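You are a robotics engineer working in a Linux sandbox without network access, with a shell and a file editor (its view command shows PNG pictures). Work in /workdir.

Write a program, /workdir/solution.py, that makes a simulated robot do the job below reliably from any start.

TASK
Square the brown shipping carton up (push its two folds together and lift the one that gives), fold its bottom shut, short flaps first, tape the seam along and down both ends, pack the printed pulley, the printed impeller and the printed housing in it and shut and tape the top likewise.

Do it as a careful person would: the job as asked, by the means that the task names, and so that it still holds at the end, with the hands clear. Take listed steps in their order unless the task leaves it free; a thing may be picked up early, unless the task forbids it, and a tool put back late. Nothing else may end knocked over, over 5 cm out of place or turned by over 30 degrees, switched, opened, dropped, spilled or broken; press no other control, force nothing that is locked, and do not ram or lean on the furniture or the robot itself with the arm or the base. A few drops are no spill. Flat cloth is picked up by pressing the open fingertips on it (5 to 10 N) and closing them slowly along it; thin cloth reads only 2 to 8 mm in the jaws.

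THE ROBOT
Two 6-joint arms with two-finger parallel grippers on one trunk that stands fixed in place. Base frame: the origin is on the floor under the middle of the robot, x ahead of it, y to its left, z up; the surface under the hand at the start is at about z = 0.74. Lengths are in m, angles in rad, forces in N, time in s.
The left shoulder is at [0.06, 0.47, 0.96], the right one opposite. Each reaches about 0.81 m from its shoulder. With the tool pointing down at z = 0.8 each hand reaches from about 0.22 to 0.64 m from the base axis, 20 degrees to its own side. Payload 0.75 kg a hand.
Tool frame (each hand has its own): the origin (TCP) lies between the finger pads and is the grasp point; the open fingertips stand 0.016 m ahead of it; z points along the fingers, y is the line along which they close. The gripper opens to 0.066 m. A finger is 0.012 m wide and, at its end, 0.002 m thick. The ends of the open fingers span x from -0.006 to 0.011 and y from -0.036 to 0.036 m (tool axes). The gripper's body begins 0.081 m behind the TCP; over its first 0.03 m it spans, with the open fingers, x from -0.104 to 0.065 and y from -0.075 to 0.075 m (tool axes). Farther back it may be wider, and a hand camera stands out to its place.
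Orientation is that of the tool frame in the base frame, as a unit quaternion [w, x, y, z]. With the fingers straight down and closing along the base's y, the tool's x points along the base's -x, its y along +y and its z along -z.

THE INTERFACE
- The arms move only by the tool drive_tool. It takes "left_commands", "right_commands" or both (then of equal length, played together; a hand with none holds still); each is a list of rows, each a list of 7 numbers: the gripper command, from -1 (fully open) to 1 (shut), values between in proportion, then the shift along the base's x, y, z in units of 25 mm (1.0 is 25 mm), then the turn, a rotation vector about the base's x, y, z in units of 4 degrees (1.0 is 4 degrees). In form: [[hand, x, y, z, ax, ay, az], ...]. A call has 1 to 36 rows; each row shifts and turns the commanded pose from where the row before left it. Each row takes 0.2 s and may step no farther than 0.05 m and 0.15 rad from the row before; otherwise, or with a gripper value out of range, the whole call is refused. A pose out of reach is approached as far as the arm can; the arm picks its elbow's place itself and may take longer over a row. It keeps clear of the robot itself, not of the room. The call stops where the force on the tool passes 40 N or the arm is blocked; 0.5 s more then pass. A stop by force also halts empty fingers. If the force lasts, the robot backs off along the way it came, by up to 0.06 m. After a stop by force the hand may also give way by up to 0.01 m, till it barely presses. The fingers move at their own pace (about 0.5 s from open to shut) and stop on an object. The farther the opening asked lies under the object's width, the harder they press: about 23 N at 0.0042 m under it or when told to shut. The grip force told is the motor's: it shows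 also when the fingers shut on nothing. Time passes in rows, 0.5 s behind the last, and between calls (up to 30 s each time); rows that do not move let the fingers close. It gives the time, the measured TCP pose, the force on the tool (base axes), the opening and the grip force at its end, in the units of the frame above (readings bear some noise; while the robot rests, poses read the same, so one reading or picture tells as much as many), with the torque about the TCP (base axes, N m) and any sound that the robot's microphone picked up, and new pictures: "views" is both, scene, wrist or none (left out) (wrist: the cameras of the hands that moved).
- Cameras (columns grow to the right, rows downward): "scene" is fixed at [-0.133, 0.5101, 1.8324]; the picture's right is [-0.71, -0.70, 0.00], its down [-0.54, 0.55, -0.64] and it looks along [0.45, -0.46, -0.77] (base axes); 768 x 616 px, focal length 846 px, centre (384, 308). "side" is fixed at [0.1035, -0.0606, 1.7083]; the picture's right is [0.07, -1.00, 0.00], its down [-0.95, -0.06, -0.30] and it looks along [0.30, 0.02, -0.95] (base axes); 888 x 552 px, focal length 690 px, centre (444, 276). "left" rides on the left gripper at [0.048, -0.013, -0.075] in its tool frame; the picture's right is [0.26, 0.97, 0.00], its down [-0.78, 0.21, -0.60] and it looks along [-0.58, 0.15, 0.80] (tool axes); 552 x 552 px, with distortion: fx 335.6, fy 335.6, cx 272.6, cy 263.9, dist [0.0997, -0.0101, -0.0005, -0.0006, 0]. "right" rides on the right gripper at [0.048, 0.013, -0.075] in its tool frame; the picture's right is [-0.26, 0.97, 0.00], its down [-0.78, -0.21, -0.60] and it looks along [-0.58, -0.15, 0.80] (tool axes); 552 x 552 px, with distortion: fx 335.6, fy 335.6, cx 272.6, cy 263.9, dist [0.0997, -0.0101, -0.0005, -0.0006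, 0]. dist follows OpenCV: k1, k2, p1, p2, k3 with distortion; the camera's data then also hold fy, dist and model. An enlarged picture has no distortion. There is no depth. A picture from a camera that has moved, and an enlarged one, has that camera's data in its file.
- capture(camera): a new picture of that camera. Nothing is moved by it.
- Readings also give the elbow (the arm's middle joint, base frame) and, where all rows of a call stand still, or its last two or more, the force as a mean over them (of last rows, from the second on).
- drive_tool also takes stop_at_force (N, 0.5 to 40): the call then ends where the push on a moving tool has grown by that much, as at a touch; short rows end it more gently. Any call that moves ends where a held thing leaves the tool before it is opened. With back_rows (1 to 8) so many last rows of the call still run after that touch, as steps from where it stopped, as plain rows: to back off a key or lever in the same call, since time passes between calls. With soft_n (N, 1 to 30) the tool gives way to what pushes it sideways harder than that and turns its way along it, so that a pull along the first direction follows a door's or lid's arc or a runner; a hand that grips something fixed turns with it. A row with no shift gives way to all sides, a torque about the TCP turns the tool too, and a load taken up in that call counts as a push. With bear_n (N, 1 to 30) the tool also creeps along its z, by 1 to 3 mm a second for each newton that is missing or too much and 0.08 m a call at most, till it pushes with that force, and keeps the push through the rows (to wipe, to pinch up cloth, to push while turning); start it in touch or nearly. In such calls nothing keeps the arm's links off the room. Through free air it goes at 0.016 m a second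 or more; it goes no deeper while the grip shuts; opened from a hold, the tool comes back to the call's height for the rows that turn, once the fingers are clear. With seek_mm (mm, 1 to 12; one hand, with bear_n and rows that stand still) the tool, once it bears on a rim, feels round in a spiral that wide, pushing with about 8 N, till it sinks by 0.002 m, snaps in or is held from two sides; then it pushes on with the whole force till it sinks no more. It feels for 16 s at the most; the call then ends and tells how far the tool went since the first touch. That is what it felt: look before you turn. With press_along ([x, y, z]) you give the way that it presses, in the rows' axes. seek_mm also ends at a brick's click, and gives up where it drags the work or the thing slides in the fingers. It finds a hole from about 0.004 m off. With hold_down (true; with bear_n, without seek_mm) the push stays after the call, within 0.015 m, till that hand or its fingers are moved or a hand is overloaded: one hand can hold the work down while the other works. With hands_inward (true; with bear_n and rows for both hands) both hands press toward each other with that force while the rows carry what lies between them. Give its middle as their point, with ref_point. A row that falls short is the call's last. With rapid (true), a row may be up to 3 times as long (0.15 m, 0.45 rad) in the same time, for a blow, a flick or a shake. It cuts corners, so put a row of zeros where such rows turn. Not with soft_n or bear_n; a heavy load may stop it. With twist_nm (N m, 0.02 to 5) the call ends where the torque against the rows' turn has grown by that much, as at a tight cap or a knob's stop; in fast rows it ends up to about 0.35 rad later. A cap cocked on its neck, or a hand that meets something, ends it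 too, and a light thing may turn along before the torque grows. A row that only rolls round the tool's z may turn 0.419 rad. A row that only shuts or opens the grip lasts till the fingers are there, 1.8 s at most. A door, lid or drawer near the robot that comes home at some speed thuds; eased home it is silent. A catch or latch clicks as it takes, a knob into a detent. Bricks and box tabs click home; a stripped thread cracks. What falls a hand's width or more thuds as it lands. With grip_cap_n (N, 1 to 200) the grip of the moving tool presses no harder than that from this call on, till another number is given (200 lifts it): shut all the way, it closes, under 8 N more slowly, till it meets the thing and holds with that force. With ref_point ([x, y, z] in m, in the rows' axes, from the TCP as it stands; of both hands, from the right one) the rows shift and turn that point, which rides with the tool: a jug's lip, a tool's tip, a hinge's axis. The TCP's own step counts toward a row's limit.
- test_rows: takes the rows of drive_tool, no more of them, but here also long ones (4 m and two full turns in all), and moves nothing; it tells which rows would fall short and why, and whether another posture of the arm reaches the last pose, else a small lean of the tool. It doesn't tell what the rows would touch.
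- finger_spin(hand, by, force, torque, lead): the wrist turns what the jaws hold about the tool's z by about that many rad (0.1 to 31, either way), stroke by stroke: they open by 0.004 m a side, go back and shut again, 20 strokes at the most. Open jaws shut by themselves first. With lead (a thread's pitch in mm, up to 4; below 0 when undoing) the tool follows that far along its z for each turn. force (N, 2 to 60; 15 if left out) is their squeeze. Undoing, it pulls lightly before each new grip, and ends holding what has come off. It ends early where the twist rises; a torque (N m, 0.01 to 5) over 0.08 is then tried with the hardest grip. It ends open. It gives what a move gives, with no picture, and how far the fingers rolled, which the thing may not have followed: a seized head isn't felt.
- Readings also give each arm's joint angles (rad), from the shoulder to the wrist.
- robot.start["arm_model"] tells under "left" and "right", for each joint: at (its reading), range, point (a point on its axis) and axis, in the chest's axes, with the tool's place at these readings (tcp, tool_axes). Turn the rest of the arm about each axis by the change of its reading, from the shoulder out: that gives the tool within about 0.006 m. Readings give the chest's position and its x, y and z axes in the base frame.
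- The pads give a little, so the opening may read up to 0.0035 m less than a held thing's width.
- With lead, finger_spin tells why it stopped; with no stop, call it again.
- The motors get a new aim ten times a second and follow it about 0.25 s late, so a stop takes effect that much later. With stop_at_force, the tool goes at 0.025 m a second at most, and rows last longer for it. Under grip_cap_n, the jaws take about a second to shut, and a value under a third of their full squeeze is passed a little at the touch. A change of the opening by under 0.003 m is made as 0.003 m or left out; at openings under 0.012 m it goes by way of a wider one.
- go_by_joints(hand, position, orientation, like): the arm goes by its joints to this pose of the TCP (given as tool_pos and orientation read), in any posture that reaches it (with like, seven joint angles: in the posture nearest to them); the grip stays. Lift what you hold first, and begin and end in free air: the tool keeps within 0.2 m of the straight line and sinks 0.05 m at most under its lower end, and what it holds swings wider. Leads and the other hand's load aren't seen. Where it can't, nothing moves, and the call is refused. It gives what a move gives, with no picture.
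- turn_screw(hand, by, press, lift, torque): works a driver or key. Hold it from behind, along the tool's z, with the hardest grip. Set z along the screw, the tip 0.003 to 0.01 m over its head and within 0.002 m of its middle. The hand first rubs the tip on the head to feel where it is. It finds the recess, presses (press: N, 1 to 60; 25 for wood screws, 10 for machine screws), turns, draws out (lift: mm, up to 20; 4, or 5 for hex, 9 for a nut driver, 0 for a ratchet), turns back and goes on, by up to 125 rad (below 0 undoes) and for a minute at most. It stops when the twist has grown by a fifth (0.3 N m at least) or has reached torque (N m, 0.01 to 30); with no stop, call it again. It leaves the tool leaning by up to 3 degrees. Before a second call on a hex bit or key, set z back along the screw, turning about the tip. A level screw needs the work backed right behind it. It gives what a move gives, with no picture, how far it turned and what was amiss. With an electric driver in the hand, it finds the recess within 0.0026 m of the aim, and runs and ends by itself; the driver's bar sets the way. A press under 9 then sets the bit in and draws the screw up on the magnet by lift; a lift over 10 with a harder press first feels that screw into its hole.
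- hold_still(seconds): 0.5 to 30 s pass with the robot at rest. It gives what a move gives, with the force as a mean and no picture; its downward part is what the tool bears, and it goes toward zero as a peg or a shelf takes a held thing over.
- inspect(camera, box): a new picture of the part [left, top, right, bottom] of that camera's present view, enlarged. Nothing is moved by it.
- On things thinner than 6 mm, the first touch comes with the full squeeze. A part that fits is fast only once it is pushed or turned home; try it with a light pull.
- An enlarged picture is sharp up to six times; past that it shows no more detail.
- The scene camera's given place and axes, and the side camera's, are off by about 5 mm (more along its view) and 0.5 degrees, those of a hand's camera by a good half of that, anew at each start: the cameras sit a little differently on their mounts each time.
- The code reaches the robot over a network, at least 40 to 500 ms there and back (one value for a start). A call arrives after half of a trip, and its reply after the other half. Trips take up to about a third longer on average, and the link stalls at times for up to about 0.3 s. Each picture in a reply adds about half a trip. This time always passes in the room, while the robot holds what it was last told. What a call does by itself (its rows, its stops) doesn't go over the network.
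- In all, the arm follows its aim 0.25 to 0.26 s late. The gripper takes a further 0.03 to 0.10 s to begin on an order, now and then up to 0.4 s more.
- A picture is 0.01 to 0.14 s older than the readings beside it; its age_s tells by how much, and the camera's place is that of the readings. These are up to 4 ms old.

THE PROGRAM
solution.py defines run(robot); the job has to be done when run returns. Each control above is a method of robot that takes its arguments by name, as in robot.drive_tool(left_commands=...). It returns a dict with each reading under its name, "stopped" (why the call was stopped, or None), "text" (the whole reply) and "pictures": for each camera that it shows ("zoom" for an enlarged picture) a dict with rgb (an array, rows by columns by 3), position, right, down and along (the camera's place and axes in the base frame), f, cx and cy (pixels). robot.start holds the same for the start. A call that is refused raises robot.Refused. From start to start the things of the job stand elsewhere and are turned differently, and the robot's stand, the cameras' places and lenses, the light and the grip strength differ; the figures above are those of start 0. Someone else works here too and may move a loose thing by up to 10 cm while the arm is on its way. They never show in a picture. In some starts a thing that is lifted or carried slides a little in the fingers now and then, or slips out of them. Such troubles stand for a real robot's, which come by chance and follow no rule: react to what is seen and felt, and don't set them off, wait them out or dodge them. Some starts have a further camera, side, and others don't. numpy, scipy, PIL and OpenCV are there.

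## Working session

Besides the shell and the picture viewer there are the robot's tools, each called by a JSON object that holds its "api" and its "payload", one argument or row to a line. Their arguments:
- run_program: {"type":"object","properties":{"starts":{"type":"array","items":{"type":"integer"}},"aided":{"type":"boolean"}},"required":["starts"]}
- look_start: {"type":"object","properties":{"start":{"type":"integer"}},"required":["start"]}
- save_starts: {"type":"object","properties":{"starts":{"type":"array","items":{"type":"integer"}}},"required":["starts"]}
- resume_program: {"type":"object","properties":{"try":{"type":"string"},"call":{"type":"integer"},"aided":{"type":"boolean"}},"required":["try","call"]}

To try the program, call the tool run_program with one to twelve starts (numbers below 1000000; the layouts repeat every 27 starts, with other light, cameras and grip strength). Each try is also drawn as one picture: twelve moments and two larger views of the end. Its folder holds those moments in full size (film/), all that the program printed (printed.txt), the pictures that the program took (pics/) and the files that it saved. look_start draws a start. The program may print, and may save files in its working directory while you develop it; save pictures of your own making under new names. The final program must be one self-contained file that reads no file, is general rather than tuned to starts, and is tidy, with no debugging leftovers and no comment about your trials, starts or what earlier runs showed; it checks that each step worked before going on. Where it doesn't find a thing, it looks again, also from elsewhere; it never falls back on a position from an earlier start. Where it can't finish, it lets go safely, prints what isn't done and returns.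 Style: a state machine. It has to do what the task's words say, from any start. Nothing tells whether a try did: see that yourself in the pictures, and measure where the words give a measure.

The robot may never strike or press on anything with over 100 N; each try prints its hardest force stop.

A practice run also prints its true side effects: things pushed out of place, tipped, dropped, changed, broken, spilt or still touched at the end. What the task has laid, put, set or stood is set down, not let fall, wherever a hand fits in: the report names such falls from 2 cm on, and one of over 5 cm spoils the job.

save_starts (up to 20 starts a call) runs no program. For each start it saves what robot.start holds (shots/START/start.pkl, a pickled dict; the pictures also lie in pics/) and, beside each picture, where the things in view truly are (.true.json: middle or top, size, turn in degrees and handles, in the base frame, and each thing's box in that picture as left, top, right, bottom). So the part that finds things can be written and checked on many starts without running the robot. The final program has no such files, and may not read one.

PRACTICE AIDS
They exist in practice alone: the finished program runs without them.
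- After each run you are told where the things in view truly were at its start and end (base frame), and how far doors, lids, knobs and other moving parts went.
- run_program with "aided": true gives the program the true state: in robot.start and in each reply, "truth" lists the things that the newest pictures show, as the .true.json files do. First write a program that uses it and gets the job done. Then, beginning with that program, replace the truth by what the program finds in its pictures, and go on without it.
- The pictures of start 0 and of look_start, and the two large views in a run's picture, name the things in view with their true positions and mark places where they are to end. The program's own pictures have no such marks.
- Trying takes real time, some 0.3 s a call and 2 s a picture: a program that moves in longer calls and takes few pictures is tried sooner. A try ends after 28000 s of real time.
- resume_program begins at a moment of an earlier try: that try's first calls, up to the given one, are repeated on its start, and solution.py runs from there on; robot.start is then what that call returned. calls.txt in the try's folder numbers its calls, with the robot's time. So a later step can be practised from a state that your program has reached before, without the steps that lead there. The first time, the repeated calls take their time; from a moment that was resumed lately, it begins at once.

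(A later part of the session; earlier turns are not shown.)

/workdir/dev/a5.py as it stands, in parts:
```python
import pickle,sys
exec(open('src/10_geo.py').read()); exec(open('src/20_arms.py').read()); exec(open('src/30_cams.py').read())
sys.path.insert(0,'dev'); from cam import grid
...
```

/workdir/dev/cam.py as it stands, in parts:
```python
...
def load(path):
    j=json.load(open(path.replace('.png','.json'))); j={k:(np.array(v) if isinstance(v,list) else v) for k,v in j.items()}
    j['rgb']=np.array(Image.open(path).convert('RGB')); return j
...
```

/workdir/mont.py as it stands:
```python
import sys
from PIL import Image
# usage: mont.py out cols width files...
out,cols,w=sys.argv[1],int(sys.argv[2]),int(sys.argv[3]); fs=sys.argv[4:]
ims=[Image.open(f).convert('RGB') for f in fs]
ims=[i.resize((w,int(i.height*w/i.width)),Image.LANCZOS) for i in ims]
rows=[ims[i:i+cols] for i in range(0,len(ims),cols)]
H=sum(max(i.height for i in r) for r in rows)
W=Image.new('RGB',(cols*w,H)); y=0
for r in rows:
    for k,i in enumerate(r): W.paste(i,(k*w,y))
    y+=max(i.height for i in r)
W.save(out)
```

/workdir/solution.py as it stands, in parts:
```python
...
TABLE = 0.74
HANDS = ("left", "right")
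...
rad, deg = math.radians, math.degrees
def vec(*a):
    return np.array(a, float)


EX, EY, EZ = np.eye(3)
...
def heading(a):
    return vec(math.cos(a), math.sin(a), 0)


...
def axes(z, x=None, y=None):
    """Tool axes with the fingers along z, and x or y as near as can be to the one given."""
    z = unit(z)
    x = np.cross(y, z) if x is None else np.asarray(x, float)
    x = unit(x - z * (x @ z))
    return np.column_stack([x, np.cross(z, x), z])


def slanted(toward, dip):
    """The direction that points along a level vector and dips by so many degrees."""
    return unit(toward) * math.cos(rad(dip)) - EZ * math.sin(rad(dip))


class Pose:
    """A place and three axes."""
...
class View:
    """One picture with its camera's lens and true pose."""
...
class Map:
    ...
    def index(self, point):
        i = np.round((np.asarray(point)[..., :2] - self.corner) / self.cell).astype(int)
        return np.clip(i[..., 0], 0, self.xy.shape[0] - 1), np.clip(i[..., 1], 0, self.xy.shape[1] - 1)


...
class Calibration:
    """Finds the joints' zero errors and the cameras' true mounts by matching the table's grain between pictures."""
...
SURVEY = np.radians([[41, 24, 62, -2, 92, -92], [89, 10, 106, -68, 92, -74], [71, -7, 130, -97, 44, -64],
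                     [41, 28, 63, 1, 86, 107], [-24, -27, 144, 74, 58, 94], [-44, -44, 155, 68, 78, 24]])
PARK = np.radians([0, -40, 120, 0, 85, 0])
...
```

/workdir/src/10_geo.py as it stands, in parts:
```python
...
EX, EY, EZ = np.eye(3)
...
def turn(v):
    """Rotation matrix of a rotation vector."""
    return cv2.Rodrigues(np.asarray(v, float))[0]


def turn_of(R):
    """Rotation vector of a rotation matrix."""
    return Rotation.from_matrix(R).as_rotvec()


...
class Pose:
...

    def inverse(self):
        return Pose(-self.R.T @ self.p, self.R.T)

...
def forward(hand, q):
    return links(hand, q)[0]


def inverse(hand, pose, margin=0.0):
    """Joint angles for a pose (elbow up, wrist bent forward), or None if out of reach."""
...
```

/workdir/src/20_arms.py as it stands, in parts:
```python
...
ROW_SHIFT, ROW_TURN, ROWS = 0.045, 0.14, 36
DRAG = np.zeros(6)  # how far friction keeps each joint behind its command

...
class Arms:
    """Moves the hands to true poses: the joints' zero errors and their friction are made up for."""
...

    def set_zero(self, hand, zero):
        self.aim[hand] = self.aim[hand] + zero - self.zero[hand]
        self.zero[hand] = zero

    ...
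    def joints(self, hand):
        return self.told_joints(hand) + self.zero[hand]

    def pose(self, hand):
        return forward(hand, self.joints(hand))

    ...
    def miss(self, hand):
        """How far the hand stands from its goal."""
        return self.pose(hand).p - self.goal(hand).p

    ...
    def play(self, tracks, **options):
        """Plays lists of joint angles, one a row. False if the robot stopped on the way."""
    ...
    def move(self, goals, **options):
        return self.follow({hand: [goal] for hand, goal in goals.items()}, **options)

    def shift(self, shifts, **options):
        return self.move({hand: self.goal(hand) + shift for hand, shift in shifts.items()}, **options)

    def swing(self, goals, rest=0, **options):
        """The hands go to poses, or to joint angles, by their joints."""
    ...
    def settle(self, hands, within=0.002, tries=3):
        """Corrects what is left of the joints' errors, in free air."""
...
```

View /workdir/pics/m.png

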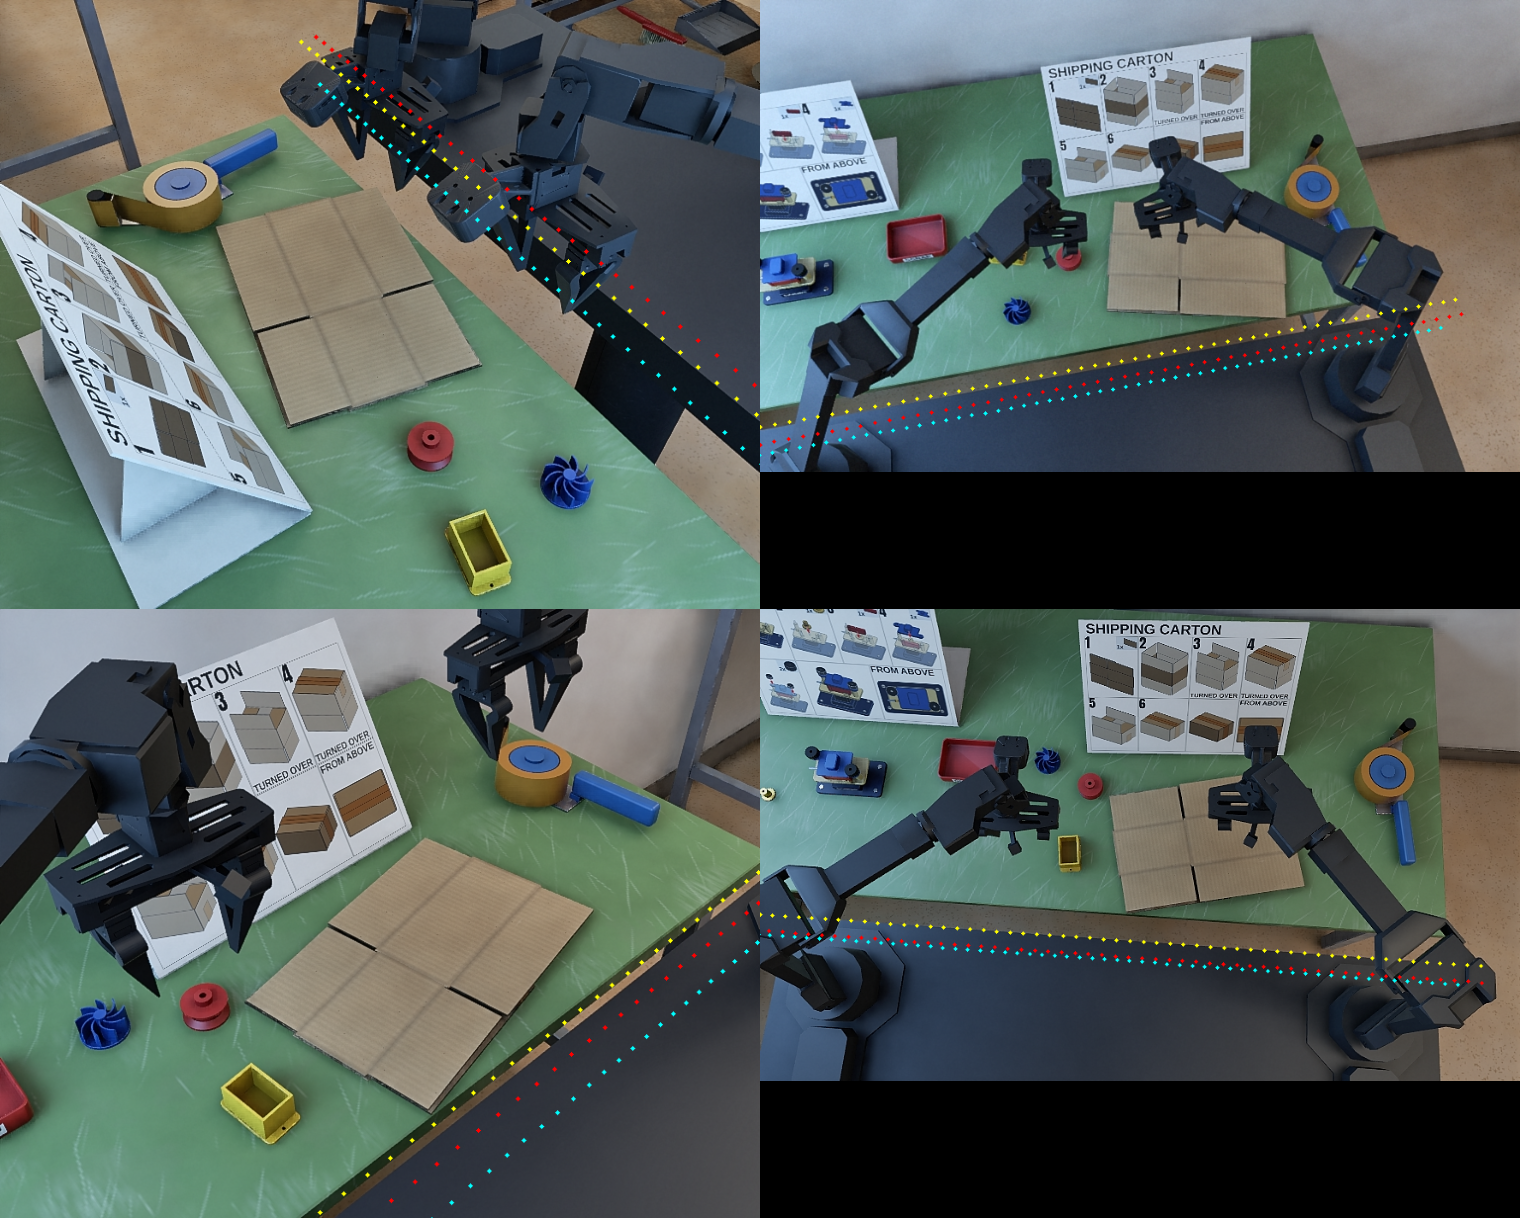

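```bash
cd /workdir
cat > dev/h.py <<'E'


# ---- dev harness
import pickle,time,os,base64,zlib,traceback
np.set_printoptions(precision=4,suppress=True,linewidth=190)
TR={}; LOG=[]; RESUME=None
class Proxy:
    def __init__(s,robot,n=0): s._r=robot; s.n=n; s.start=robot.start; s.Refused=robot.Refused; s.arms=None
    def __getattr__(s,k):
        f=getattr(s._r,k)
        def g(**a):
            s.n+=1; r=f(**a)
            if r.get('truth'):
                for t in r['truth']: t['call']=s.n; TR[t['name'].replace('brown shipping ','')]=t
            if k=='drive_tool' and s.arms is not None:
                LOG.append(dict(n=s.n,opt={x:y for x,y in a.items() if 'commands' not in x},sent={h:(s.arms.sent[h].p,s.arms.sent[h].R) for h in HANDS},aim=dict(s.arms.aim),zero=dict(s.arms.zero),r={x:y for x,y in r.items() if x not in('pictures','truth')}))
            return r
        return g
def freeze(o):
    if isinstance(o,Proxy): return {'__cls__':'Proxy'}
    if isinstance(o,dict): return {k:freeze(v) for k,v in o.items() if k not in('pictures','truth')}
    if isinstance(o,(list,tuple)): return type(o)(freeze(v) for v in o)
    if type(o).__name__=='View': return None
    if type(o).__name__ in globals() and hasattr(o,'__dict__'): return {'__cls__':type(o).__name__,**freeze(o.__dict__)}
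    return o
def thaw(o,robot):
    if isinstance(o,dict):
        if o.get('__cls__')=='Proxy': return robot
        if '__cls__' in o:
            c=globals()[o['__cls__']]; x=c.__new__(c); x.__dict__.update({k:thaw(v,robot) for k,v in o.items() if k!='__cls__'}); return x
        return {k:thaw(v,robot) for k,v in o.items()}
    if isinstance(o,(list,tuple)): return type(o)(thaw(v,robot) for v in o)
    return o
def ck(J,name): pickle.dump((J.robot.n,name,freeze(J)),open('ck_%03d_%s.pkl'%(J.robot.n,name),'wb'))
def tr(J,tag='',cam='side',quiet=False):
    r=J.robot.capture(camera=cam); c=TR.get('carton')
    if not quiet: print(tag,'#%d'%J.robot.n,'| C',c and (c['centre'],c['yaw'],c['tilt']),' '.join(sorted(''.join(w[0] for w in k.split()[1:3])+'=%g'%v['now'] for k,v in TR.items() if 'now' in v and v['call']==J.robot.n and abs(v['now'])>.4 and 'back wall' not in k)))
    return r
def show(J,tag='',hands=HANDS):
    a=J.arms
    print(tag,'#%d t=%.0f'%(J.robot.n,a.reading['clock']),*['%s p%s miss%s F%s'%(h[0],np.round(a.pose(h).p,3),np.round(a.miss(h)*1e3).astype(int),np.round(a.reading[h+'_ft_force']).astype(int)) for h in hands],a.reading['stopped'] or '')
class Bag: pass
def run_steps(robot,steps):
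    robot=Proxy(robot); names=[s.__name__ for s in steps]; i=0
    if RESUME:
        robot.n,name,J=pickle.loads(zlib.decompress(base64.b64decode(RESUME))); J=thaw(J,robot); i=names.index(name)+1
    else:
        J=Bag(); J.robot=robot; J.arms=Arms(robot)
    robot.arms=J.arms
    try:
        for s in steps[i:]:
            s(J); ck(J,s.__name__)
    except Exception: traceback.print_exc(file=__import__('sys').stdout)
    pickle.dump(LOG,open('log.pkl','wb'))
def calibrate(J):
    arms=J.arms; views=[]
    for k in range(6):
        arms.swing({'left':SURVEY[(k+3)%6],'right':SURVEY[k]},rest=1,views='wrist')
        views+=[View(h,arms.reading['pictures'][h],arms) for h in HANDS]
    arms.swing({h:PARK for h in HANDS})
    views+=[View(c,J.robot.capture(camera=c)['pictures'][c],arms) for c in('scene','side')]
    cal=Calibration(views); print('cal',cal.run(),np.degrees(cal.zero['left']).round(2),np.degrees(cal.zero['right']).round(2)); J.errors=cal.errors
    for h in HANDS: arms.set_zero(h,cal.zero[h])
E
cat > dev/mk.sh <<'E'
#!/bin/bash
# usage: dev/mk.sh [-r checkpoint.pkl] files...
cd /workdir; R=""
if [ "$1" = "-r" ]; then R=$2; shift 2; fi
cat "$@" > solution.py
if [ -n "$R" ]; then python - "$R" >> solution.py <<'P'
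import sys,zlib,base64
print("\nRESUME=%r"%base64.b64encode(zlib.compress(open(sys.argv[1],'rb').read())).decode())
P
fi
python -m py_compile solution.py
E
sed -i 's/^DRAG = np.zeros(6)/DRAG = np.radians([0.15, 0.65, 0.75, 0.35, 0.45, 0.25])/' src/20_arms.py
cat > dev/e8.py <<'E'
def flat(J):
    c=TR['carton']; return vec(*c['centre'][:2],TABLE),-heading(rad(c['yaw']))
def tipat(R,p,corner=0.0): return Pose(p-R@vec(corner,0,.016),R)
def drag(J):
    A=J.arms; tr(J,'start'); c,a=flat(J)
    R=axes(slanted(vec(.5,1,0),75),y=vec(1,-.5,0)); print(R[:,0])
    p=c-a*.07
    P=tipat(R,p+EZ*.04); A.swing({'right':P}); show(J,'over',['right']); A.settle(['right']); show(J,'settled',['right'])
    for d in(.012,.005,0,-.005):
        A.move({'right':tipat(R,p+EZ*d)},step=.01); show(J,'down %g'%d,['right'])
    tr(J,'pressed')
    A.shift({'right':vec(0,.09,0)},step=.015); show(J,'dragged',['right']); tr(J,'dragged')
    A.shift({'right':vec(0,-.005,.06)},step=.02); tr(J,'lifted')
    A.swing({'right':PARK})
def toggle(J):
    A=J.arms; tr(J,'start'); c,a=flat(J)
    RL=axes(slanted(-a,72),x=-EZ); RR=axes(slanted(a,43),x=-EZ)
    pl=c+a*.11; pr=c-a*.26
    def at(d,z): return {'left':tipat(RL,pl+a*(d+.012*math.sin(rad(72)))+EZ*z,.006),'right':tipat(RR,pr-a*(d+.012*math.sin(rad(43)))+EZ*z,.006)}
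    A.swing(at(.015,.08)); A.move(at(.015,.02)); show(J,'over'); A.settle(HANDS); show(J,'settled')
    for z in(.006,.002,-.002,-.005):
        A.move(at(.015,z),step=.005); show(J,'z %g'%z); print('   corner z',[round((A.pose(h)@vec(.006,0,.016))[2]-TABLE,4) for h in HANDS])
    for d in(0,-.008,-.016,-.024,-.032,-.04):
        A.move(at(d,-.005),step=.005); show(J,'d %g'%d); print('   corner z',[round((A.pose(h)@vec(.006,0,.016))[2]-TABLE,4) for h in HANDS],'dip',[round(deg(math.asin(-A.pose(h).R[2,2])),1) for h in HANDS])
        if d<-.01: tr(J,'')
def run(robot): run_steps(robot,[calibrate,drag,toggle])
E
dev/mk.sh src/*.py dev/h.py dev/e8.py
```

```text
(no output)
```

{"api": "run_program", "payload": {
  "starts": [15],
  "aided": true
}}

```text
start 15: the program ran to its end; ended at 86 s after 44 calls; force stops 5, the hardest at 40 N; side effects: order carton back is still touched; order carton left is still touched; picture: runs/016_start15/film.png
truly, at the start (base frame, m): brown shipping carton middle [0.37, -0.095, 0.742], turned -90.0 degrees; printed pulley middle [0.282, 0.121, 0.755], turned -2.0 degrees; brown shipping carton inside top [0.325, -0.095, 0.818], turned -90.0 degrees; printed impeller middle [0.585, 0.117, 0.754], turned 124.0 degrees; printed housing middle [0.429, 0.256, 0.757], turned -140.0 degrees; brown shipping carton left wall middle [0.37, -0.06, 0.748], turned to 2.0 degrees (shut 90.0, open 0.0); brown shipping carton left bottom flap middle [0.285, -0.06, 0.748], turned to 0.0 degrees (shut 90.0, open 0.0); brown shipping carton front bottom flap middle [0.281, -0.095, 0.742], turned to 0.0 degrees (shut 90.0, open 0.0); brown shipping carton back wall middle [0.37, -0.245, 0.751], turned to 178.0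 degrees (shut 90.0, open 0.0); brown shipping carton back bottom flap middle [0.281, -0.245, 0.751], turned to 0.0 degrees (shut 90.0, open 0.0); brown shipping carton left top flap middle [0.455, -0.06, 0.748], turned to 0.0 degrees (shut 90.0, open 0.0); brown shipping carton front top flap middle [0.459, -0.095, 0.742], turned to 0.0 degrees (shut 90.0, open 0.0); brown shipping carton right wall middle [0.37, -0.28, 0.744], turned to 2.0 degrees (shut 90.0, open 0.0); brown shipping carton back top flap middle [0.459, -0.245, 0.751], turned to 0.0 degrees (shut 90.0, open 0.0); brown shipping carton right bottom flap middle [0.285, -0.28, 0.744], turned to -0.0 degrees (shut 90.0, open 0.0); brown shipping carton right top flap middle [0.455, -0.28, 0.744], turned to -0.0 degrees (shut 90.0, open 0.0)
truly, at the end (base frame, m): brown shipping carton middle [0.377, -0.085, 0.745], turned -91.0 degrees; printed pulley middle [0.282, 0.121, 0.755], turned -2.0 degrees; brown shipping carton inside top [0.332, -0.088, 0.822], turned -91.0 degrees; printed impeller middle [0.585, 0.117, 0.754], turned 124.0 degrees; printed housing middle [0.429, 0.256, 0.757], turned -140.0 degrees; brown shipping carton left wall middle [0.377, -0.051, 0.753], turned to 2.0 degrees (shut 90.0, open 0.0); brown shipping carton right wall middle [0.375, -0.271, 0.742], turned to 2.0 degrees (shut 90.0, open 0.0); brown shipping carton left top flap middle [0.462, -0.052, 0.753], turned to 0.0 degrees (shut 90.0, open 0.0); brown shipping carton right top flap middle [0.46, -0.271, 0.742], turned to 0.2 degrees (shut 90.0, open 0.0); brown shipping carton left bottom flap middle [0.292, -0.05, 0.753], turned to 0.0 degrees (shut 90.0, open 0.0); brown shipping carton back wall middle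 [0.375, -0.236, 0.75], turned to 178.0 degrees (shut 90.0, open 0.0); brown shipping carton right bottom flap middle [0.29, -0.27, 0.742], turned to 0.0 degrees (shut 90.0, open 0.0); brown shipping carton front top flap middle [0.466, -0.086, 0.745], turned to 0.0 degrees (shut 90.0, open 0.0); brown shipping carton back top flap middle [0.464, -0.237, 0.75], turned to 0.0 degrees (shut 90.0, open 0.0); brown shipping carton front bottom flap middle [0.288, -0.084, 0.745], turned to 0.1 degrees (shut 90.0, open 0.0); brown shipping carton back bottom flap middle [0.287, -0.235, 0.75], turned to 0.0 degrees (shut 90.0, open 0.0)
truly, parts that move: brown shipping carton left wall turns from 90 (shut) to 0 (open) degrees: 2 at the start, 2 to 2 on the way, 2 at the end; brown shipping carton left bottom flap turns from 90 (shut) to 0 (open) degrees: 0 at the start, 0 to 0 on the way, 0 at the end; brown shipping carton front bottom flap turns from 90 (shut) to 0 (open) degrees: 0 at the start, 0 to 0.1 on the way, 0.1 at the end; brown shipping carton back wall turns from 90 (shut) to 0 (open) degrees: 178 at the start, 178 to 178 on the way, 178 at the end; brown shipping carton back bottom flap turns from 90 (shut) to 0 (open) degrees: 0 at the start, 0 to 0 on the way, 0 at the end; brown shipping carton left top flap turns from 90 (shut) to 0 (open) degrees: 0 at the start, 0 to 0 on the way, 0 at the end; brown shipping carton front top flap turns from 90 (shut) to 0 (open) degrees: 0 at the start, 0 to 0 on the way, 0 at the end; brown shipping carton right wall turns from 90 (shut) to 0 (open) degrees: 2 at the start, 2 to 2 on the way, 2 at the end
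t=74 l p[0.365 0.052 0.759] miss[-5  4  0] F[-11  14  13] r p[ 0.386 -0.378  0.771] miss[ 9  0 14] F[-11   0  28] 
   corner z [np.float64(0.0016), np.float64(0.0158)]
z -0.002 #33 t=75 l p[0.366 0.053 0.758] miss[-4  4  3] F[-14  18  20] r p[ 0.389 -0.378  0.77 ] miss[12  0 17] F[-14  -1  35] 
   corner z [np.float64(0.0011), np.float64(0.0149)]
z -0.005 #34 t=76 l p[0.366 0.051 0.759] miss[0 0 0] F[ 2 -1  2] r p[ 0.389 -0.378  0.771] miss[0 0 0] F[-2  0  3] stopped in row 1 (right hand): the force on the tool passed its limit at 40 N (the readings are from after the stop); the commanded pose is now the measured one
   corner z [np.float64(0.0016), np.float64(0.0157)]
d 0 #35 t=78 l p[0.379 0.038 0.758] miss[9 5 6] F[-8 14 14] r p[ 0.382 -0.361  0.756] miss[5 2 5] F[ 5 -2 16] 
   corner z [np.float64(0.001), np.float64(0.0004)] dip [72.1, 42.6]
d -0.008 #36 t=79 l p[0.38  0.036 0.757] miss[10 10  5] F[-11  21  20] r p[ 0.382 -0.361  0.755] miss[ 5 -6  5] F[ 3 -9 16] 
   corner z [np.float64(0.0002), np.float64(-0.0002)] dip [72.5, 42.6]
d -0.016 #37 t=80 l p[0.385 0.029 0.758] miss[14 12  6] F[-12  22  16] r p[ 0.382 -0.362  0.755] miss[  6 -15   5] F[ -1 -15  19] 
   corner z [np.float64(0.0009), np.float64(0.0)] dip [72.5, 42.9]
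 #38 | C ([0.375, -0.085, 0.745], -90.0, 2) lw=2 rw=2
d -0.024 #39 t=82 l p[0.386 0.029 0.758] miss[0 0 0] F[ 5 -4  0] r p[ 0.382 -0.362  0.756] miss[0 0 0] F[-4  0  2] stopped in row 2 (left hand): the force on the tool passed its limit at 40 N (the readings are from after the stop); the commanded pose is now the measured one
   corner z [np.float64(0.0008), np.float64(0.0002)] dip [73.4, 43.2]
 #40 | C ([0.376, -0.085, 0.745], -90.0, 2) lw=2 rw=2
d -0.032 #41 t=84 l p[0.387 0.029 0.758] miss[0 0 0] F[ 4 -4  3] r p[ 0.381 -0.362  0.755] miss[0 0 0] F[-4  1  2] stopped in row 6 (left hand): the force on the tool passed its limit at 40 N (the readings are from after the stop); the commanded pose is now the measured one
   corner z [np.float64(0.0005), np.float64(-0.0)] dip [73.8, 43.0]
 #42 | C ([0.376, -0.085, 0.745], -91.0, 2) lw=2 rw=2
d -0.04 #43 t=86 l p[0.388 0.028 0.757] miss[0 0 0] F[ 4 -4  4] r p[ 0.382 -0.362  0.756] miss[0 0 0] F[-3  0  1] stopped in row 5 (left hand): the force on the tool passed its limit at 40 N (the readings are from after the stop); the commanded pose is now the measured one
   corner z [np.float64(0.0005), np.float64(0.0004)] dip [74.3, 42.8]
 #44 | C ([0.377, -0.085, 0.745], -91.0, 2) lw=2 rw=2
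```

```bash
cd /workdir; head -22 runs/016_start15/printed.txt; tail -3 runs/016_start15/calls.txt | cut -c1-200; ls runs/016_start15 runs/016_start15/pics; python mont.py pics/m.png 3 520 runs/016_start15/film/*0[7-9]*.png runs/016_start15/film/*1[0-2]*.png; ls runs/016_start15/film
```

```text
cal True [-1.2  -0.41  0.25  4.72 -1.42 -1.28] [-0.42  0.31 -0.08 -0.5   0.63 -3.11]
start #10 | C ([0.37, -0.095, 0.742], -90.0, 0) rw=2
[0.432  0.864  0.2588]
over #11 t=50 r p[ 0.369 -0.17   0.797] miss[ 1 -2  2] F[-5 -6  2] 
settled #14 t=53 r p[ 0.365 -0.174  0.793] miss[-3 -5 -2] F[1 2 3] 
down 0.012 #15 t=54 r p[ 0.365 -0.174  0.767] miss[-3 -5 -1] F[0 0 7] 
down 0.005 #16 t=55 r p[ 0.364 -0.173  0.766] miss[-4 -5  5] F[-5 -5 20] 
down 0 #17 t=56 r p[ 0.365 -0.173  0.766] miss[-3 -4 10] F[-9 -9 28] 
down -0.005 #18 t=57 r p[ 0.366 -0.172  0.766] miss[-2 -4 15] F[-13 -15  35] 
pressed #19 | C ([0.372, -0.093, 0.742], -90.0, 0) lw=2 rw=2
dragged #20 t=58 r p[ 0.369 -0.166  0.767] miss[0 0 0] F[5 6 0] stopped in row 2 (right hand): the force on the tool passed its limit at 40 N (the readings are from after the stop); the commanded pose is now the measured one
dragged #21 | C ([0.373, -0.086, 0.742], -89.0, 0) lw=2 rw=2
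lifted #23 | C ([0.372, -0.087, 0.742], -89.0, 0) lw=2 rw=2
start #25 | C ([0.372, -0.087, 0.742], -89.0, 0) rw=2
over #27 t=69 l p[0.364 0.054 0.771] miss[-6  6 -6] F[ 2 -2  2] r p[ 0.379 -0.378  0.778] miss[1 0 2] F[-6  2  8] 
settled #30 t=72 l p[0.365 0.054 0.771] miss[-5  5 -6] F[-3  2 -4] r p[ 0.376 -0.377  0.776] miss[-1  0  0] F[4 2 4] 
z 0.006 #31 t=73 l p[0.365 0.053 0.759] miss[-5  4 -4] F[-9 12  8] r p[ 0.384 -0.378  0.772] miss[ 7  0 11] F[-10   1  23] 
   corner z [np.float64(0.0017), np.float64(0.0167)]
z 0.002 #32 t=74 l p[0.365 0.052 0.759] miss[-5  4  0] F[-11  14  13] r p[ 0.386 -0.378  0.771] miss[ 9  0 14] F[-11   0  28] 
   corner z [np.float64(0.0016), np.float64(0.0158)]
z -0.002 #33 t=75 l p[0.366 0.053 0.758] miss[-4  4  3] F[-14  18  20] r p[ 0.389 -0.378  0.77 ] miss[12  0 17] F[-14  -1  35] 
   corner z [np.float64(0.0011), np.float64(0.0149)]
42 84.0 s capture
43 85.7 s drive_tool
44 85.9 s capture
runs/016_start15:
calls.txt
ck_009_calibrate.pkl
ck_024_drag.pkl
ck_044_toggle.pkl
film
film.png
log.pkl
pics
printed.txt
solution.py

runs/016_start15/pics:
000_left.json
000_left.png
000_right.json
000_right.png
000_scene.json
000_scene.png
000_side.json
000_side.png
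001_left.json
001_left.png
001_right.json
001_right.png
002_left.json
002_left.png
002_right.json
002_right.png
004_left.json
004_left.png
004_right.json
004_right.png
005_left.json
005_left.png
005_right.json
005_right.png
007_left.json
007_left.png
007_right.json
007_right.png
008_left.json
008_left.png
008_right.json
008_right.png
012_scene.json
012_scene.png
013_side.json
013_side.png
014_side.json
014_side.png
025_side.json
025_side.png
028_side.json
028_side.png
030_side.json
030_side.png
033_side.json
033_side.png
048_side.json
048_side.png
051_side.json
051_side.png
053_side.json
053_side.png
055_side.json
055_side.png
00_0s.png
01_8s.png
02_19s.png
03_32s.png
04_32s.png
05_46s.png
06_52s.png
07_57s.png
08_64s.png
09_76s.png
10_82s.png
11_86s.png
```

```bash
cd /workdir; cat > dev/lib.py <<'E'
import pickle,sys,glob,json,os
for f in sorted(glob.glob('/workdir/src/*.py')): exec(open(f).read())
from PIL import Image
np.set_printoptions(precision=3,suppress=True,linewidth=190)
E
cat > dev/a7.py <<'E'
exec(open('dev/lib.py').read())
L=sum([pickle.load(open(f,'rb')) for f in sys.argv[1:]],[])
def jac(h,q):
    P=forward(h,q); return np.array([np.r_[(forward(h,q+e).p-P.p),turn_of(forward(h,q+e).R@P.R.T)]/1e-5 for e in np.eye(6)*1e-5]).T
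for h in HANDS:
    D=[];T=[];Q=[]
    for l in L:
        r=l['r']
        if r['stopped']: continue
        q=np.delete(np.array(r[h+'_joint angles']),2); qc=inverse(h,Pose(*l['sent'][h]))
        if qc is None: continue
        D.append(qc-q); T.append(-jac(h,q).T@np.r_[r[h+'_ft_force'],r[h+'_moment']]); Q.append(q)
    D=np.array(D);T=np.array(T)
    for j in range(6):
        k,b=np.polyfit(D[:,j],T[:,j],1); print(h,j,'K %.1f b %.2f res %.2f  range deg %.1f %.1f'%(k,b,np.std(T[:,j]-k*D[:,j]-b),deg(D[:,j].min()),deg(D[:,j].max())))
    if h=='left':
        for d,t in zip(D,T): print(np.degrees(d).round(2),t.round(2))
E
python dev/a7.py runs/016_start15/log.pkl
```

```text
left 0 K 24.5 b -0.29 res 0.69  range deg -1.3 2.0
left 1 K 97.7 b 0.40 res 1.39  range deg -1.6 1.9
left 2 K 92.2 b -1.98 res 1.53  range deg -1.0 2.5
left 3 K -5.4 b -0.01 res 0.36  range deg -4.8 2.7
left 4 K 43.4 b 0.03 res 1.48  range deg -3.3 1.2
left 5 K 1.3 b -0.00 res 0.09  range deg -4.1 4.5
[-0.57  0.23 -0.66  0.95 -0.22 -0.24] [ 0.01 -1.63 -4.15  0.11 -2.8   0.1 ]
[-1.35  1.06  1.34  2.67  1.23 -4.05] [ 0.51 -0.02  2.03 -0.73  0.82 -0.03]
[-0.43  1.93  0.76  0.16  0.36 -3.06] [ 0.63 -0.09  1.5  -1.05  0.77 -0.16]
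[ 0.47 -1.65  2.46 -0.57 -3.35  0.34] [ 0.07 -1.24 -3.92 -0.09 -2.81 -0.05]
[ 0.57 -1.25  1.96 -1.26 -1.23  2.22] [-1.42 -1.06  1.59  0.58  1.72  0.09]
[-1.06 -0.43  1.66 -4.76 -1.14  4.55] [-2.11 -1.03  1.83  0.57  1.35  0.01]
[ 0.82 -0.43  0.36 -0.97 -0.84  1.74] [-0.54 -0.88 -2.19 -0.36 -0.55  0.1 ]
[ 1.05 -0.37  0.76 -1.14 -0.95  1.63] [-0.25 -0.25 -0.37 -0.2   0.09  0.02]
[ 1.05 -0.37  0.76 -1.14 -0.95  1.63] [-0.2  -0.4  -0.4  -0.07  0.13  0.08]
[ 1.05 -0.37  0.88 -1.14 -0.95  1.63] [-0.25 -0.24 -0.63 -0.08 -0.1   0.11]
[ 1.05 -0.37  0.88 -1.14 -0.95  1.63] [-0.26 -0.11 -0.36 -0.18 -0.06  0.05]
[ 1.05 -0.37  0.88 -1.14 -0.95  1.57] [-0.23 -0.02 -0.18 -0.1  -0.06  0.09]
[ 1.05 -0.37  0.88 -1.14 -0.95  1.57] [-0.15 -0.11 -0.28 -0.05 -0.02  0.05]
[ 1.05 -0.37  0.88 -1.14 -0.95  1.57] [-0.12 -0.2  -0.19 -0.02  0.07  0.06]
[ 1.05 -0.37  0.88 -1.14 -1.07  1.57] [-0.17 -0.29 -0.3  -0.07  0.12  0.07]
[ 1.05 -0.37  0.88 -1.14 -0.95  1.45] [-0.04  0.08  0.57  0.07  0.25  0.11]
[ 1.05 -0.26  0.88 -1.14 -0.95  1.45] [0.06 0.06 0.87 0.17 0.46 0.09]
[ 0.29  0.18 -0.42 -0.78 -1.8   1.03] [-0.45 -0.73 -3.51  0.17 -2.18  0.01]
[ 0.41  0.26  0.39 -0.43 -2.    0.98] [0.39 1.59 1.49 0.02 0.47 0.02]
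[ 0.41 -0.25  0.03 -1.13 -2.06  1.65] [-0.36 -0.45 -2.46  0.03 -1.43  0.01]
[ 0.41 -0.76 -0.21 -1.01 -1.89  1.65] [-0.23 -1.3  -1.74  0.07 -0.72 -0.02]
[ 0.41 -1.16 -0.45 -1.13 -1.66  1.88] [-0.4  -2.71 -2.45  0.15 -0.8   0.01]
[ 0.41  0.23 -0.21 -0.55 -2.06  1.09] [ 0.03  0.89 -3.59  0.24 -2.5  -0.11]
[ 0.41  0.67 -0.26 -0.47 -2.45  0.84] [-0.03  3.13 -3.45  0.3  -2.95 -0.13]
[ 0.52  1.05 -0.31 -0.26 -2.89  0.58] [ 0.03  5.42 -3.58  0.34 -3.51 -0.23]
[ 1.14  1.15 -0.27  0.28 -1.37  0.33] [ 0.77  3.72 -2.66  0.31 -3.14  0.15]
[ 1.6   1.42 -0.97  0.2  -0.64  0.74] [ 1.66  5.2  -3.68  0.62 -4.11  0.19]
[ 2.    1.33 -0.64  0.43 -0.72 -0.02] [ 2.07  3.87 -4.2   0.81 -3.53 -0.15]
right 0 K 55.3 b 0.16 res 0.85  range deg -1.3 2.9
right 1 K 126.3 b 0.72 res 2.08  range deg -2.2 3.3
right 2 K 37.7 b -0.15 res 1.81  range deg -0.9 2.9
right 3 K -2.4 b -0.09 res 0.42  range deg -4.9 4.2
right 4 K 27.3 b -0.32 res 1.38  range deg -3.5 1.1
right 5 K 0.4 b 0.11 res 0.25  range deg -4.4 5.2
```

```bash
cd /workdir; python - <<'E'
import re
s=open('src/20_arms.py').read()
s=s.replace('''    def set_zero(self, hand, zero):''','''    def anchor(self, hand, q):
        """Goes to these joint angles by an absolute command, so that later steps count from a known pose."""
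        pose = forward(hand, q - self.zero[hand])
        x, y, z, w = Rotation.from_matrix(pose.R).as_quat().tolist()
        self.reading = self.robot.go_by_joints(hand=hand, position=pose.p.tolist(), orientation=[w, x, y, z],
                                               like=np.insert(q - self.zero[hand], 2, 0).tolist())
        self.sent[hand], self.aim[hand], self.lead[hand] = pose, q, np.zeros(6)

    def set_zero(self, hand, zero):''')
open('src/20_arms.py','w').write(s)
E
cat > dev/e9.py <<'E'
def ident(J):
    global DRAG
    DRAG=np.zeros(6)
    A=J.arms
    for h in HANDS: A.anchor(h,PARK+.05); print(A.reading['text'][:300]); print(np.degrees(A.aim[h]-A.joints(h)))
    rng=np.random.default_rng(0)
    def err(t): print(t,*[np.degrees(A.aim[h]-A.joints(h)).round(1) for h in HANDS])
    for q0 in([35,25,70,0,80,0],[50,10,110,70,70,-60]):
        q0=np.radians(q0); A.swing({h:q0 for h in HANDS}); err('big')
        A.play({h:[q0]*3 for h in HANDS}); err('rest')
        for d in(.06,-.06,.06,.05,.04,.03,.04,.05,.06):
            A.swing({h:q0+d*vec(1,1,-1,1,1,1) for h in HANDS},rest=2); err('%5.2f'%d)
    P={'left':Pose(vec(.36,.37,.80),axes(slanted(-EY,70),x=-EZ)),'right':Pose(vec(.37,-.22,.81),axes(slanted(EY,70),x=-EZ))}
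    A.swing({h:P[h]+EZ*.1 for h in HANDS}); A.move(P); 
    P={h:P[h]-EZ*.045 for h in HANDS}; A.move(P,step=.01,rest=2); show(J)
    for k in range(14):
        A.move({h:Pose(P[h].p+rng.uniform(-1,1,3)*vec(.008,.008,.003)-EZ*.003,turn(rng.uniform(-1,1,3)*.05)@P[h].R) for h in HANDS},rest=2); show(J)
def run(robot): run_steps(robot,[calibrate,ident])
E
dev/mk.sh -r runs/016_start15/ck_009_calibrate.pkl src/*.py dev/h.py dev/e9.py; sed -n 8,11p runs/016_start15/calls.txt
```

```text
8 32.1 s capture
9 32.5 s capture
10 46.4 s capture
11 50.4 s drive_tool
```

{"api": "resume_program", "payload": {
  "try": "016_start15",
  "call": 9,
  "aided": true
}}

```text
start 15: the program ran to its end; ended at 71 s after 26 calls; force stops 0; side effects: none; picture: runs/017_start15/film.png
truly, at the start (base frame, m): brown shipping carton middle [0.37, -0.095, 0.742], turned -90.0 degrees; printed pulley middle [0.282, 0.121, 0.755], turned -2.0 degrees; brown shipping carton inside top [0.325, -0.095, 0.818], turned -90.0 degrees; printed impeller middle [0.585, 0.117, 0.754], turned 124.0 degrees; printed housing middle [0.429, 0.256, 0.757], turned -140.0 degrees; brown shipping carton left wall middle [0.37, -0.06, 0.748], turned to 2.0 degrees (shut 90.0, open 0.0); brown shipping carton left bottom flap middle [0.285, -0.06, 0.748], turned to 0.0 degrees (shut 90.0, open 0.0); brown shipping carton front bottom flap middle [0.281, -0.095, 0.742], turned to 0.0 degrees (shut 90.0, open 0.0); brown shipping carton back wall middle [0.37, -0.245, 0.751], turned to 178.0 degrees (shut 90.0, open 0.0); brown shipping carton back bottom flap middle [0.281, -0.245, 0.751], turned to 0.0 degrees (shut 90.0, open 0.0); brown shipping carton left top flap middle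 [0.455, -0.06, 0.748], turned to 0.0 degrees (shut 90.0, open 0.0); brown shipping carton front top flap middle [0.459, -0.095, 0.742], turned to 0.0 degrees (shut 90.0, open 0.0); brown shipping carton right wall middle [0.37, -0.28, 0.744], turned to 2.0 degrees (shut 90.0, open 0.0); brown shipping carton back top flap middle [0.459, -0.245, 0.751], turned to 0.0 degrees (shut 90.0, open 0.0); brown shipping carton right bottom flap middle [0.285, -0.28, 0.744], turned to -0.0 degrees (shut 90.0, open 0.0); brown shipping carton right top flap middle [0.455, -0.28, 0.744], turned to -0.0 degrees (shut 90.0, open 0.0)
truly, at the end (base frame, m): brown shipping carton middle [0.37, -0.095, 0.742], turned -90.0 degrees; printed pulley middle [0.282, 0.121, 0.755], turned -2.0 degrees; brown shipping carton inside top [0.325, -0.095, 0.818], turned -90.0 degrees; printed impeller middle [0.585, 0.117, 0.754], turned 124.0 degrees; printed housing middle [0.429, 0.256, 0.757], turned -140.0 degrees; brown shipping carton back wall middle [0.37, -0.245, 0.751], turned to 178.0 degrees (shut 90.0, open 0.0); brown shipping carton right wall middle [0.37, -0.28, 0.744], turned to 2.0 degrees (shut 90.0, open 0.0); brown shipping carton back bottom flap middle [0.281, -0.245, 0.751], turned to 0.0 degrees (shut 90.0, open 0.0); brown shipping carton back top flap middle [0.459, -0.245, 0.751], turned to 0.0 degrees (shut 90.0, open 0.0); brown shipping carton right bottom flap middle [0.285, -0.28, 0.744], turned to -0.0 degrees (shut 90.0, open 0.0); brown shipping carton right top flap middle [0.455, -0.28, 0.744], turned to -0.0 degrees (shut 90.0, open 0.0); red scrap tray middle [0.49, 0.38, 0.754], turned -90.0 degrees; brown shipping carton front bottom flap middle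 [0.281, -0.095, 0.742], turned to 0.0 degrees (shut 90.0, open 0.0); brown shipping carton front top flap middle [0.459, -0.095, 0.742], turned to 0.0 degrees (shut 90.0, open 0.0); brown shipping carton left wall middle [0.37, -0.06, 0.748], turned to 2.0 degrees (shut 90.0, open 0.0); brown shipping carton left bottom flap middle [0.285, -0.06, 0.748], turned to 0.0 degrees (shut 90.0, open 0.0)
truly, parts that move: brown shipping carton left wall turns from 90 (shut) to 0 (open) degrees: 2 at the start, 2 to 2 on the way, 2 at the end; brown shipping carton left bottom flap turns from 90 (shut) to 0 (open) degrees: 0 at the start, 0 to 0 on the way, 0 at the end; brown shipping carton front bottom flap turns from 90 (shut) to 0 (open) degrees: 0 at the start, 0 to 0 on the way, 0 at the end; brown shipping carton back wall turns from 90 (shut) to 0 (open) degrees: 178 at the start, 178 to 178 on the way, 178 at the end; brown shipping carton back bottom flap turns from 90 (shut) to 0 (open) degrees: 0 at the start, 0 to 0 on the way, 0 at the end; brown shipping carton left top flap turns from 90 (shut) to 0 (open) degrees: 0 at the start, 0 to 0 on the way, 0 at the end; brown shipping carton front top flap turns from 90 (shut) to 0 (open) degrees: 0 at the start, 0 to 0 on the way, 0 at the end; brown shipping carton right wall turns from 90 (shut) to 0 (open) degrees: 2 at the start, 2 to 2 on the way, 2 at the end
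ft_orientation: [0.044, 0.0, 0.999, 0.011]
left_ft_force: [2.4, 1.5, 3.0]
left_moment: [-0.06, -0.07, -0.11]
left_finger_gap: 0.0659
left_finger_force: 0.1
left_joint angles: [0.061, -0.637, 0.0, 2.136, -0.028, 1.559, 0.059]
left_elbow: [-0.0701,
[ 0.568  -0.2272  0.2264 -0.247  -0.0382  0.7598]
clock: 34.6
left_tool_pos: [0.2451, 0.4646, 1.058]
left_orientation: [0.041, -0.001, 0.999, 0.012]
left_ft_force: [1.3, 2.1, 3.4]
left_moment: [-0.09, -0.12, -0.1]
left_finger_gap: 0.0659
left_finger_force: 0.0
left_joint angles: [0.061, -0.637, 0.0, 2.14, -0.03, 1.559, 0.061]
left_elbow: [-0.0701, 
[ 0.7076  0.1373 -0.0741  0.0435  0.1429  0.6488]
big [-0.  -0.6 -1.4 -0.1  0.2 -0.2] [ 0.2  0.3 -2.1 -0.   0.2 -0.1]
rest [-0.  -0.8 -1.1 -0.1  0.2 -0.1] [ 0.2  0.1 -1.9  0.1  0.2 -0.1]
 0.06 [ 0.2 -0.8 -1.   0.3  0.2  0.4] [ 0.4 -0.3 -1.7  0.   0.2  0.8]
-0.06 [-0.1 -2.1  0.3 -0.1 -0.4 -0. ] [ 0.3 -1.8 -0.6  0.   0.1  0.1]
 0.06 [ 0.  -0.1 -1.8  0.1  0.3  0.2] [ 0.4 -0.5 -0.9  0.2 -0.3  0.9]
 0.05 [-0.4 -0.7 -1.2  0.   0.  -0.2] [-0.1 -1.  -0.3  0.  -0.6  0.3]
 0.04 [-0.4 -1.3 -0.7  0.1  0.1 -0.2] [-0.1 -1.6  0.2 -0.3 -0.2 -0.2]
 0.03 [-0.4 -1.7 -0.5  0.1  0.1 -0.2] [-0.3 -2.1  0.2  0.1 -0.2 -0.4]
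 0.04 [ 0.2 -1.1 -1.1  0.3  0.6  0.4] [ 0.3 -1.5 -0.4  0.2 -0.3  0.2]
 0.05 [ 0.3 -0.5 -1.4  0.3  0.4  0.4] [ 0.4 -0.9 -0.9 -0.   0.1  0.4]
 0.06 [ 0.2 -0.7 -1.   0.2  0.1  0.1] [ 0.4 -0.7 -0.7  0.2 -0.3  0.2]
big [ 0.1 -1.6  0.4  1.2  0.  -0.6] [ 0.2 -1.5  0.3  1.  -0.  -0.5]
rest [ 0.1 -1.6  0.1  0.8  0.  -0.5] [ 0.2 -1.5  0.1  0.5  0.  -0.4]
 0.06 [ 0.1 -0.1 -1.3  0.4  0.4  0.4] [ 0.1 -0.5 -0.6  0.7  0.3  0.1]
-0.06 [-0.4 -1.6  0.5  0.4 -0.1 -0.5] [-0.5 -1.3 -0.1  0.3  0.2 -0.5]
 0.06 [ 0.  -0.1 -0.9  0.7  0.4 -0.2] [ 0.2  0.  -1.5  0.5  0.3  0.6]
 0.05 [-0.4 -0.8 -0.3  0.1  0.1 -0.3] [-0.3 -0.6 -0.8  0.1 -0.1  0.1]
 0.04 [-0.4 -1.3  0.3  0.4 -0.3 -0.5] [-0.5 -1.2 -0.3 -0.   0.2  0. ]
 0.03 [-0.5 -1.6  0.   0.2 -0.1 -0.5] [-0.5 -1.3 -0.3  0.2  0.4 -0.3]
 0.04 [ 0.1 -1.  -0.5  0.5  0.2  0.1] [ 0.1 -0.7 -0.9  0.5  0.4  0.3]
 0.05 [ 0.1 -0.4 -1.   0.5  0.5  0.3] [ 0.1 -0.3 -1.   0.5  0.3  0.3]
 0.06 [ 0.3 -0.4 -1.2  0.3  0.4  0.3] [ 0.3 -0.4 -1.   0.5  0.3  0.1]
Traceback (most recent call last):
  File "solution.py", line 504, in run_steps
    s(J); ck(J,s.__name__)
    ~^^^
  File "solution.py", line 530, in ident
    P={h:P[h]-EZ*.045 for h in HANDS}; A.move(P,step=.01,rest=2); show(J)
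         ~~~~^~~~~~~~
TypeError: unsupported operand type(s) for -: 'Pose' and 'float'
```

```bash
cd /workdir; python - <<'E'
s=open('src/10_geo.py').read()
s=s.replace('''    def inverse(self):''','''    def __sub__(self, shift):
        return Pose(self.p - shift, self.R)

    def inverse(self):''')
open('src/10_geo.py','w').write(s)
s=open('dev/e9.py').read()
s=s.replace("; print(A.reading['text'][:300]); print(np.degrees(A.aim[h]-A.joints(h)))","")
s=s.replace("for q0 in([35,25,70,0,80,0],[50,10,110,70,70,-60]):","for q0 in([10,-30,130,0,60,0],[20,40,50,-40,70,60],[70,20,100,-70,90,-70]):")
s=s.replace("(.06,-.06,.06,.05,.04,.03,.04,.05,.06)","(.04,-.04)").replace("A.swing({h:q0 for h in HANDS}); err('big')","A.swing({h:q0 for h in HANDS})").replace("        A.play({h:[q0]*3 for h in HANDS}); err('rest')\n","")
s=s.replace("rest=2); show(J)\ndef","rest=2)\n    show(J)\ndef").replace("vec(.36,.37,.80)","vec(.33,.40,.80)")
open('dev/e9.py','w').write(s)
E
dev/mk.sh -r runs/016_start15/ck_009_calibrate.pkl src/*.py dev/h.py dev/e9.py
```

```text
(no output)
```

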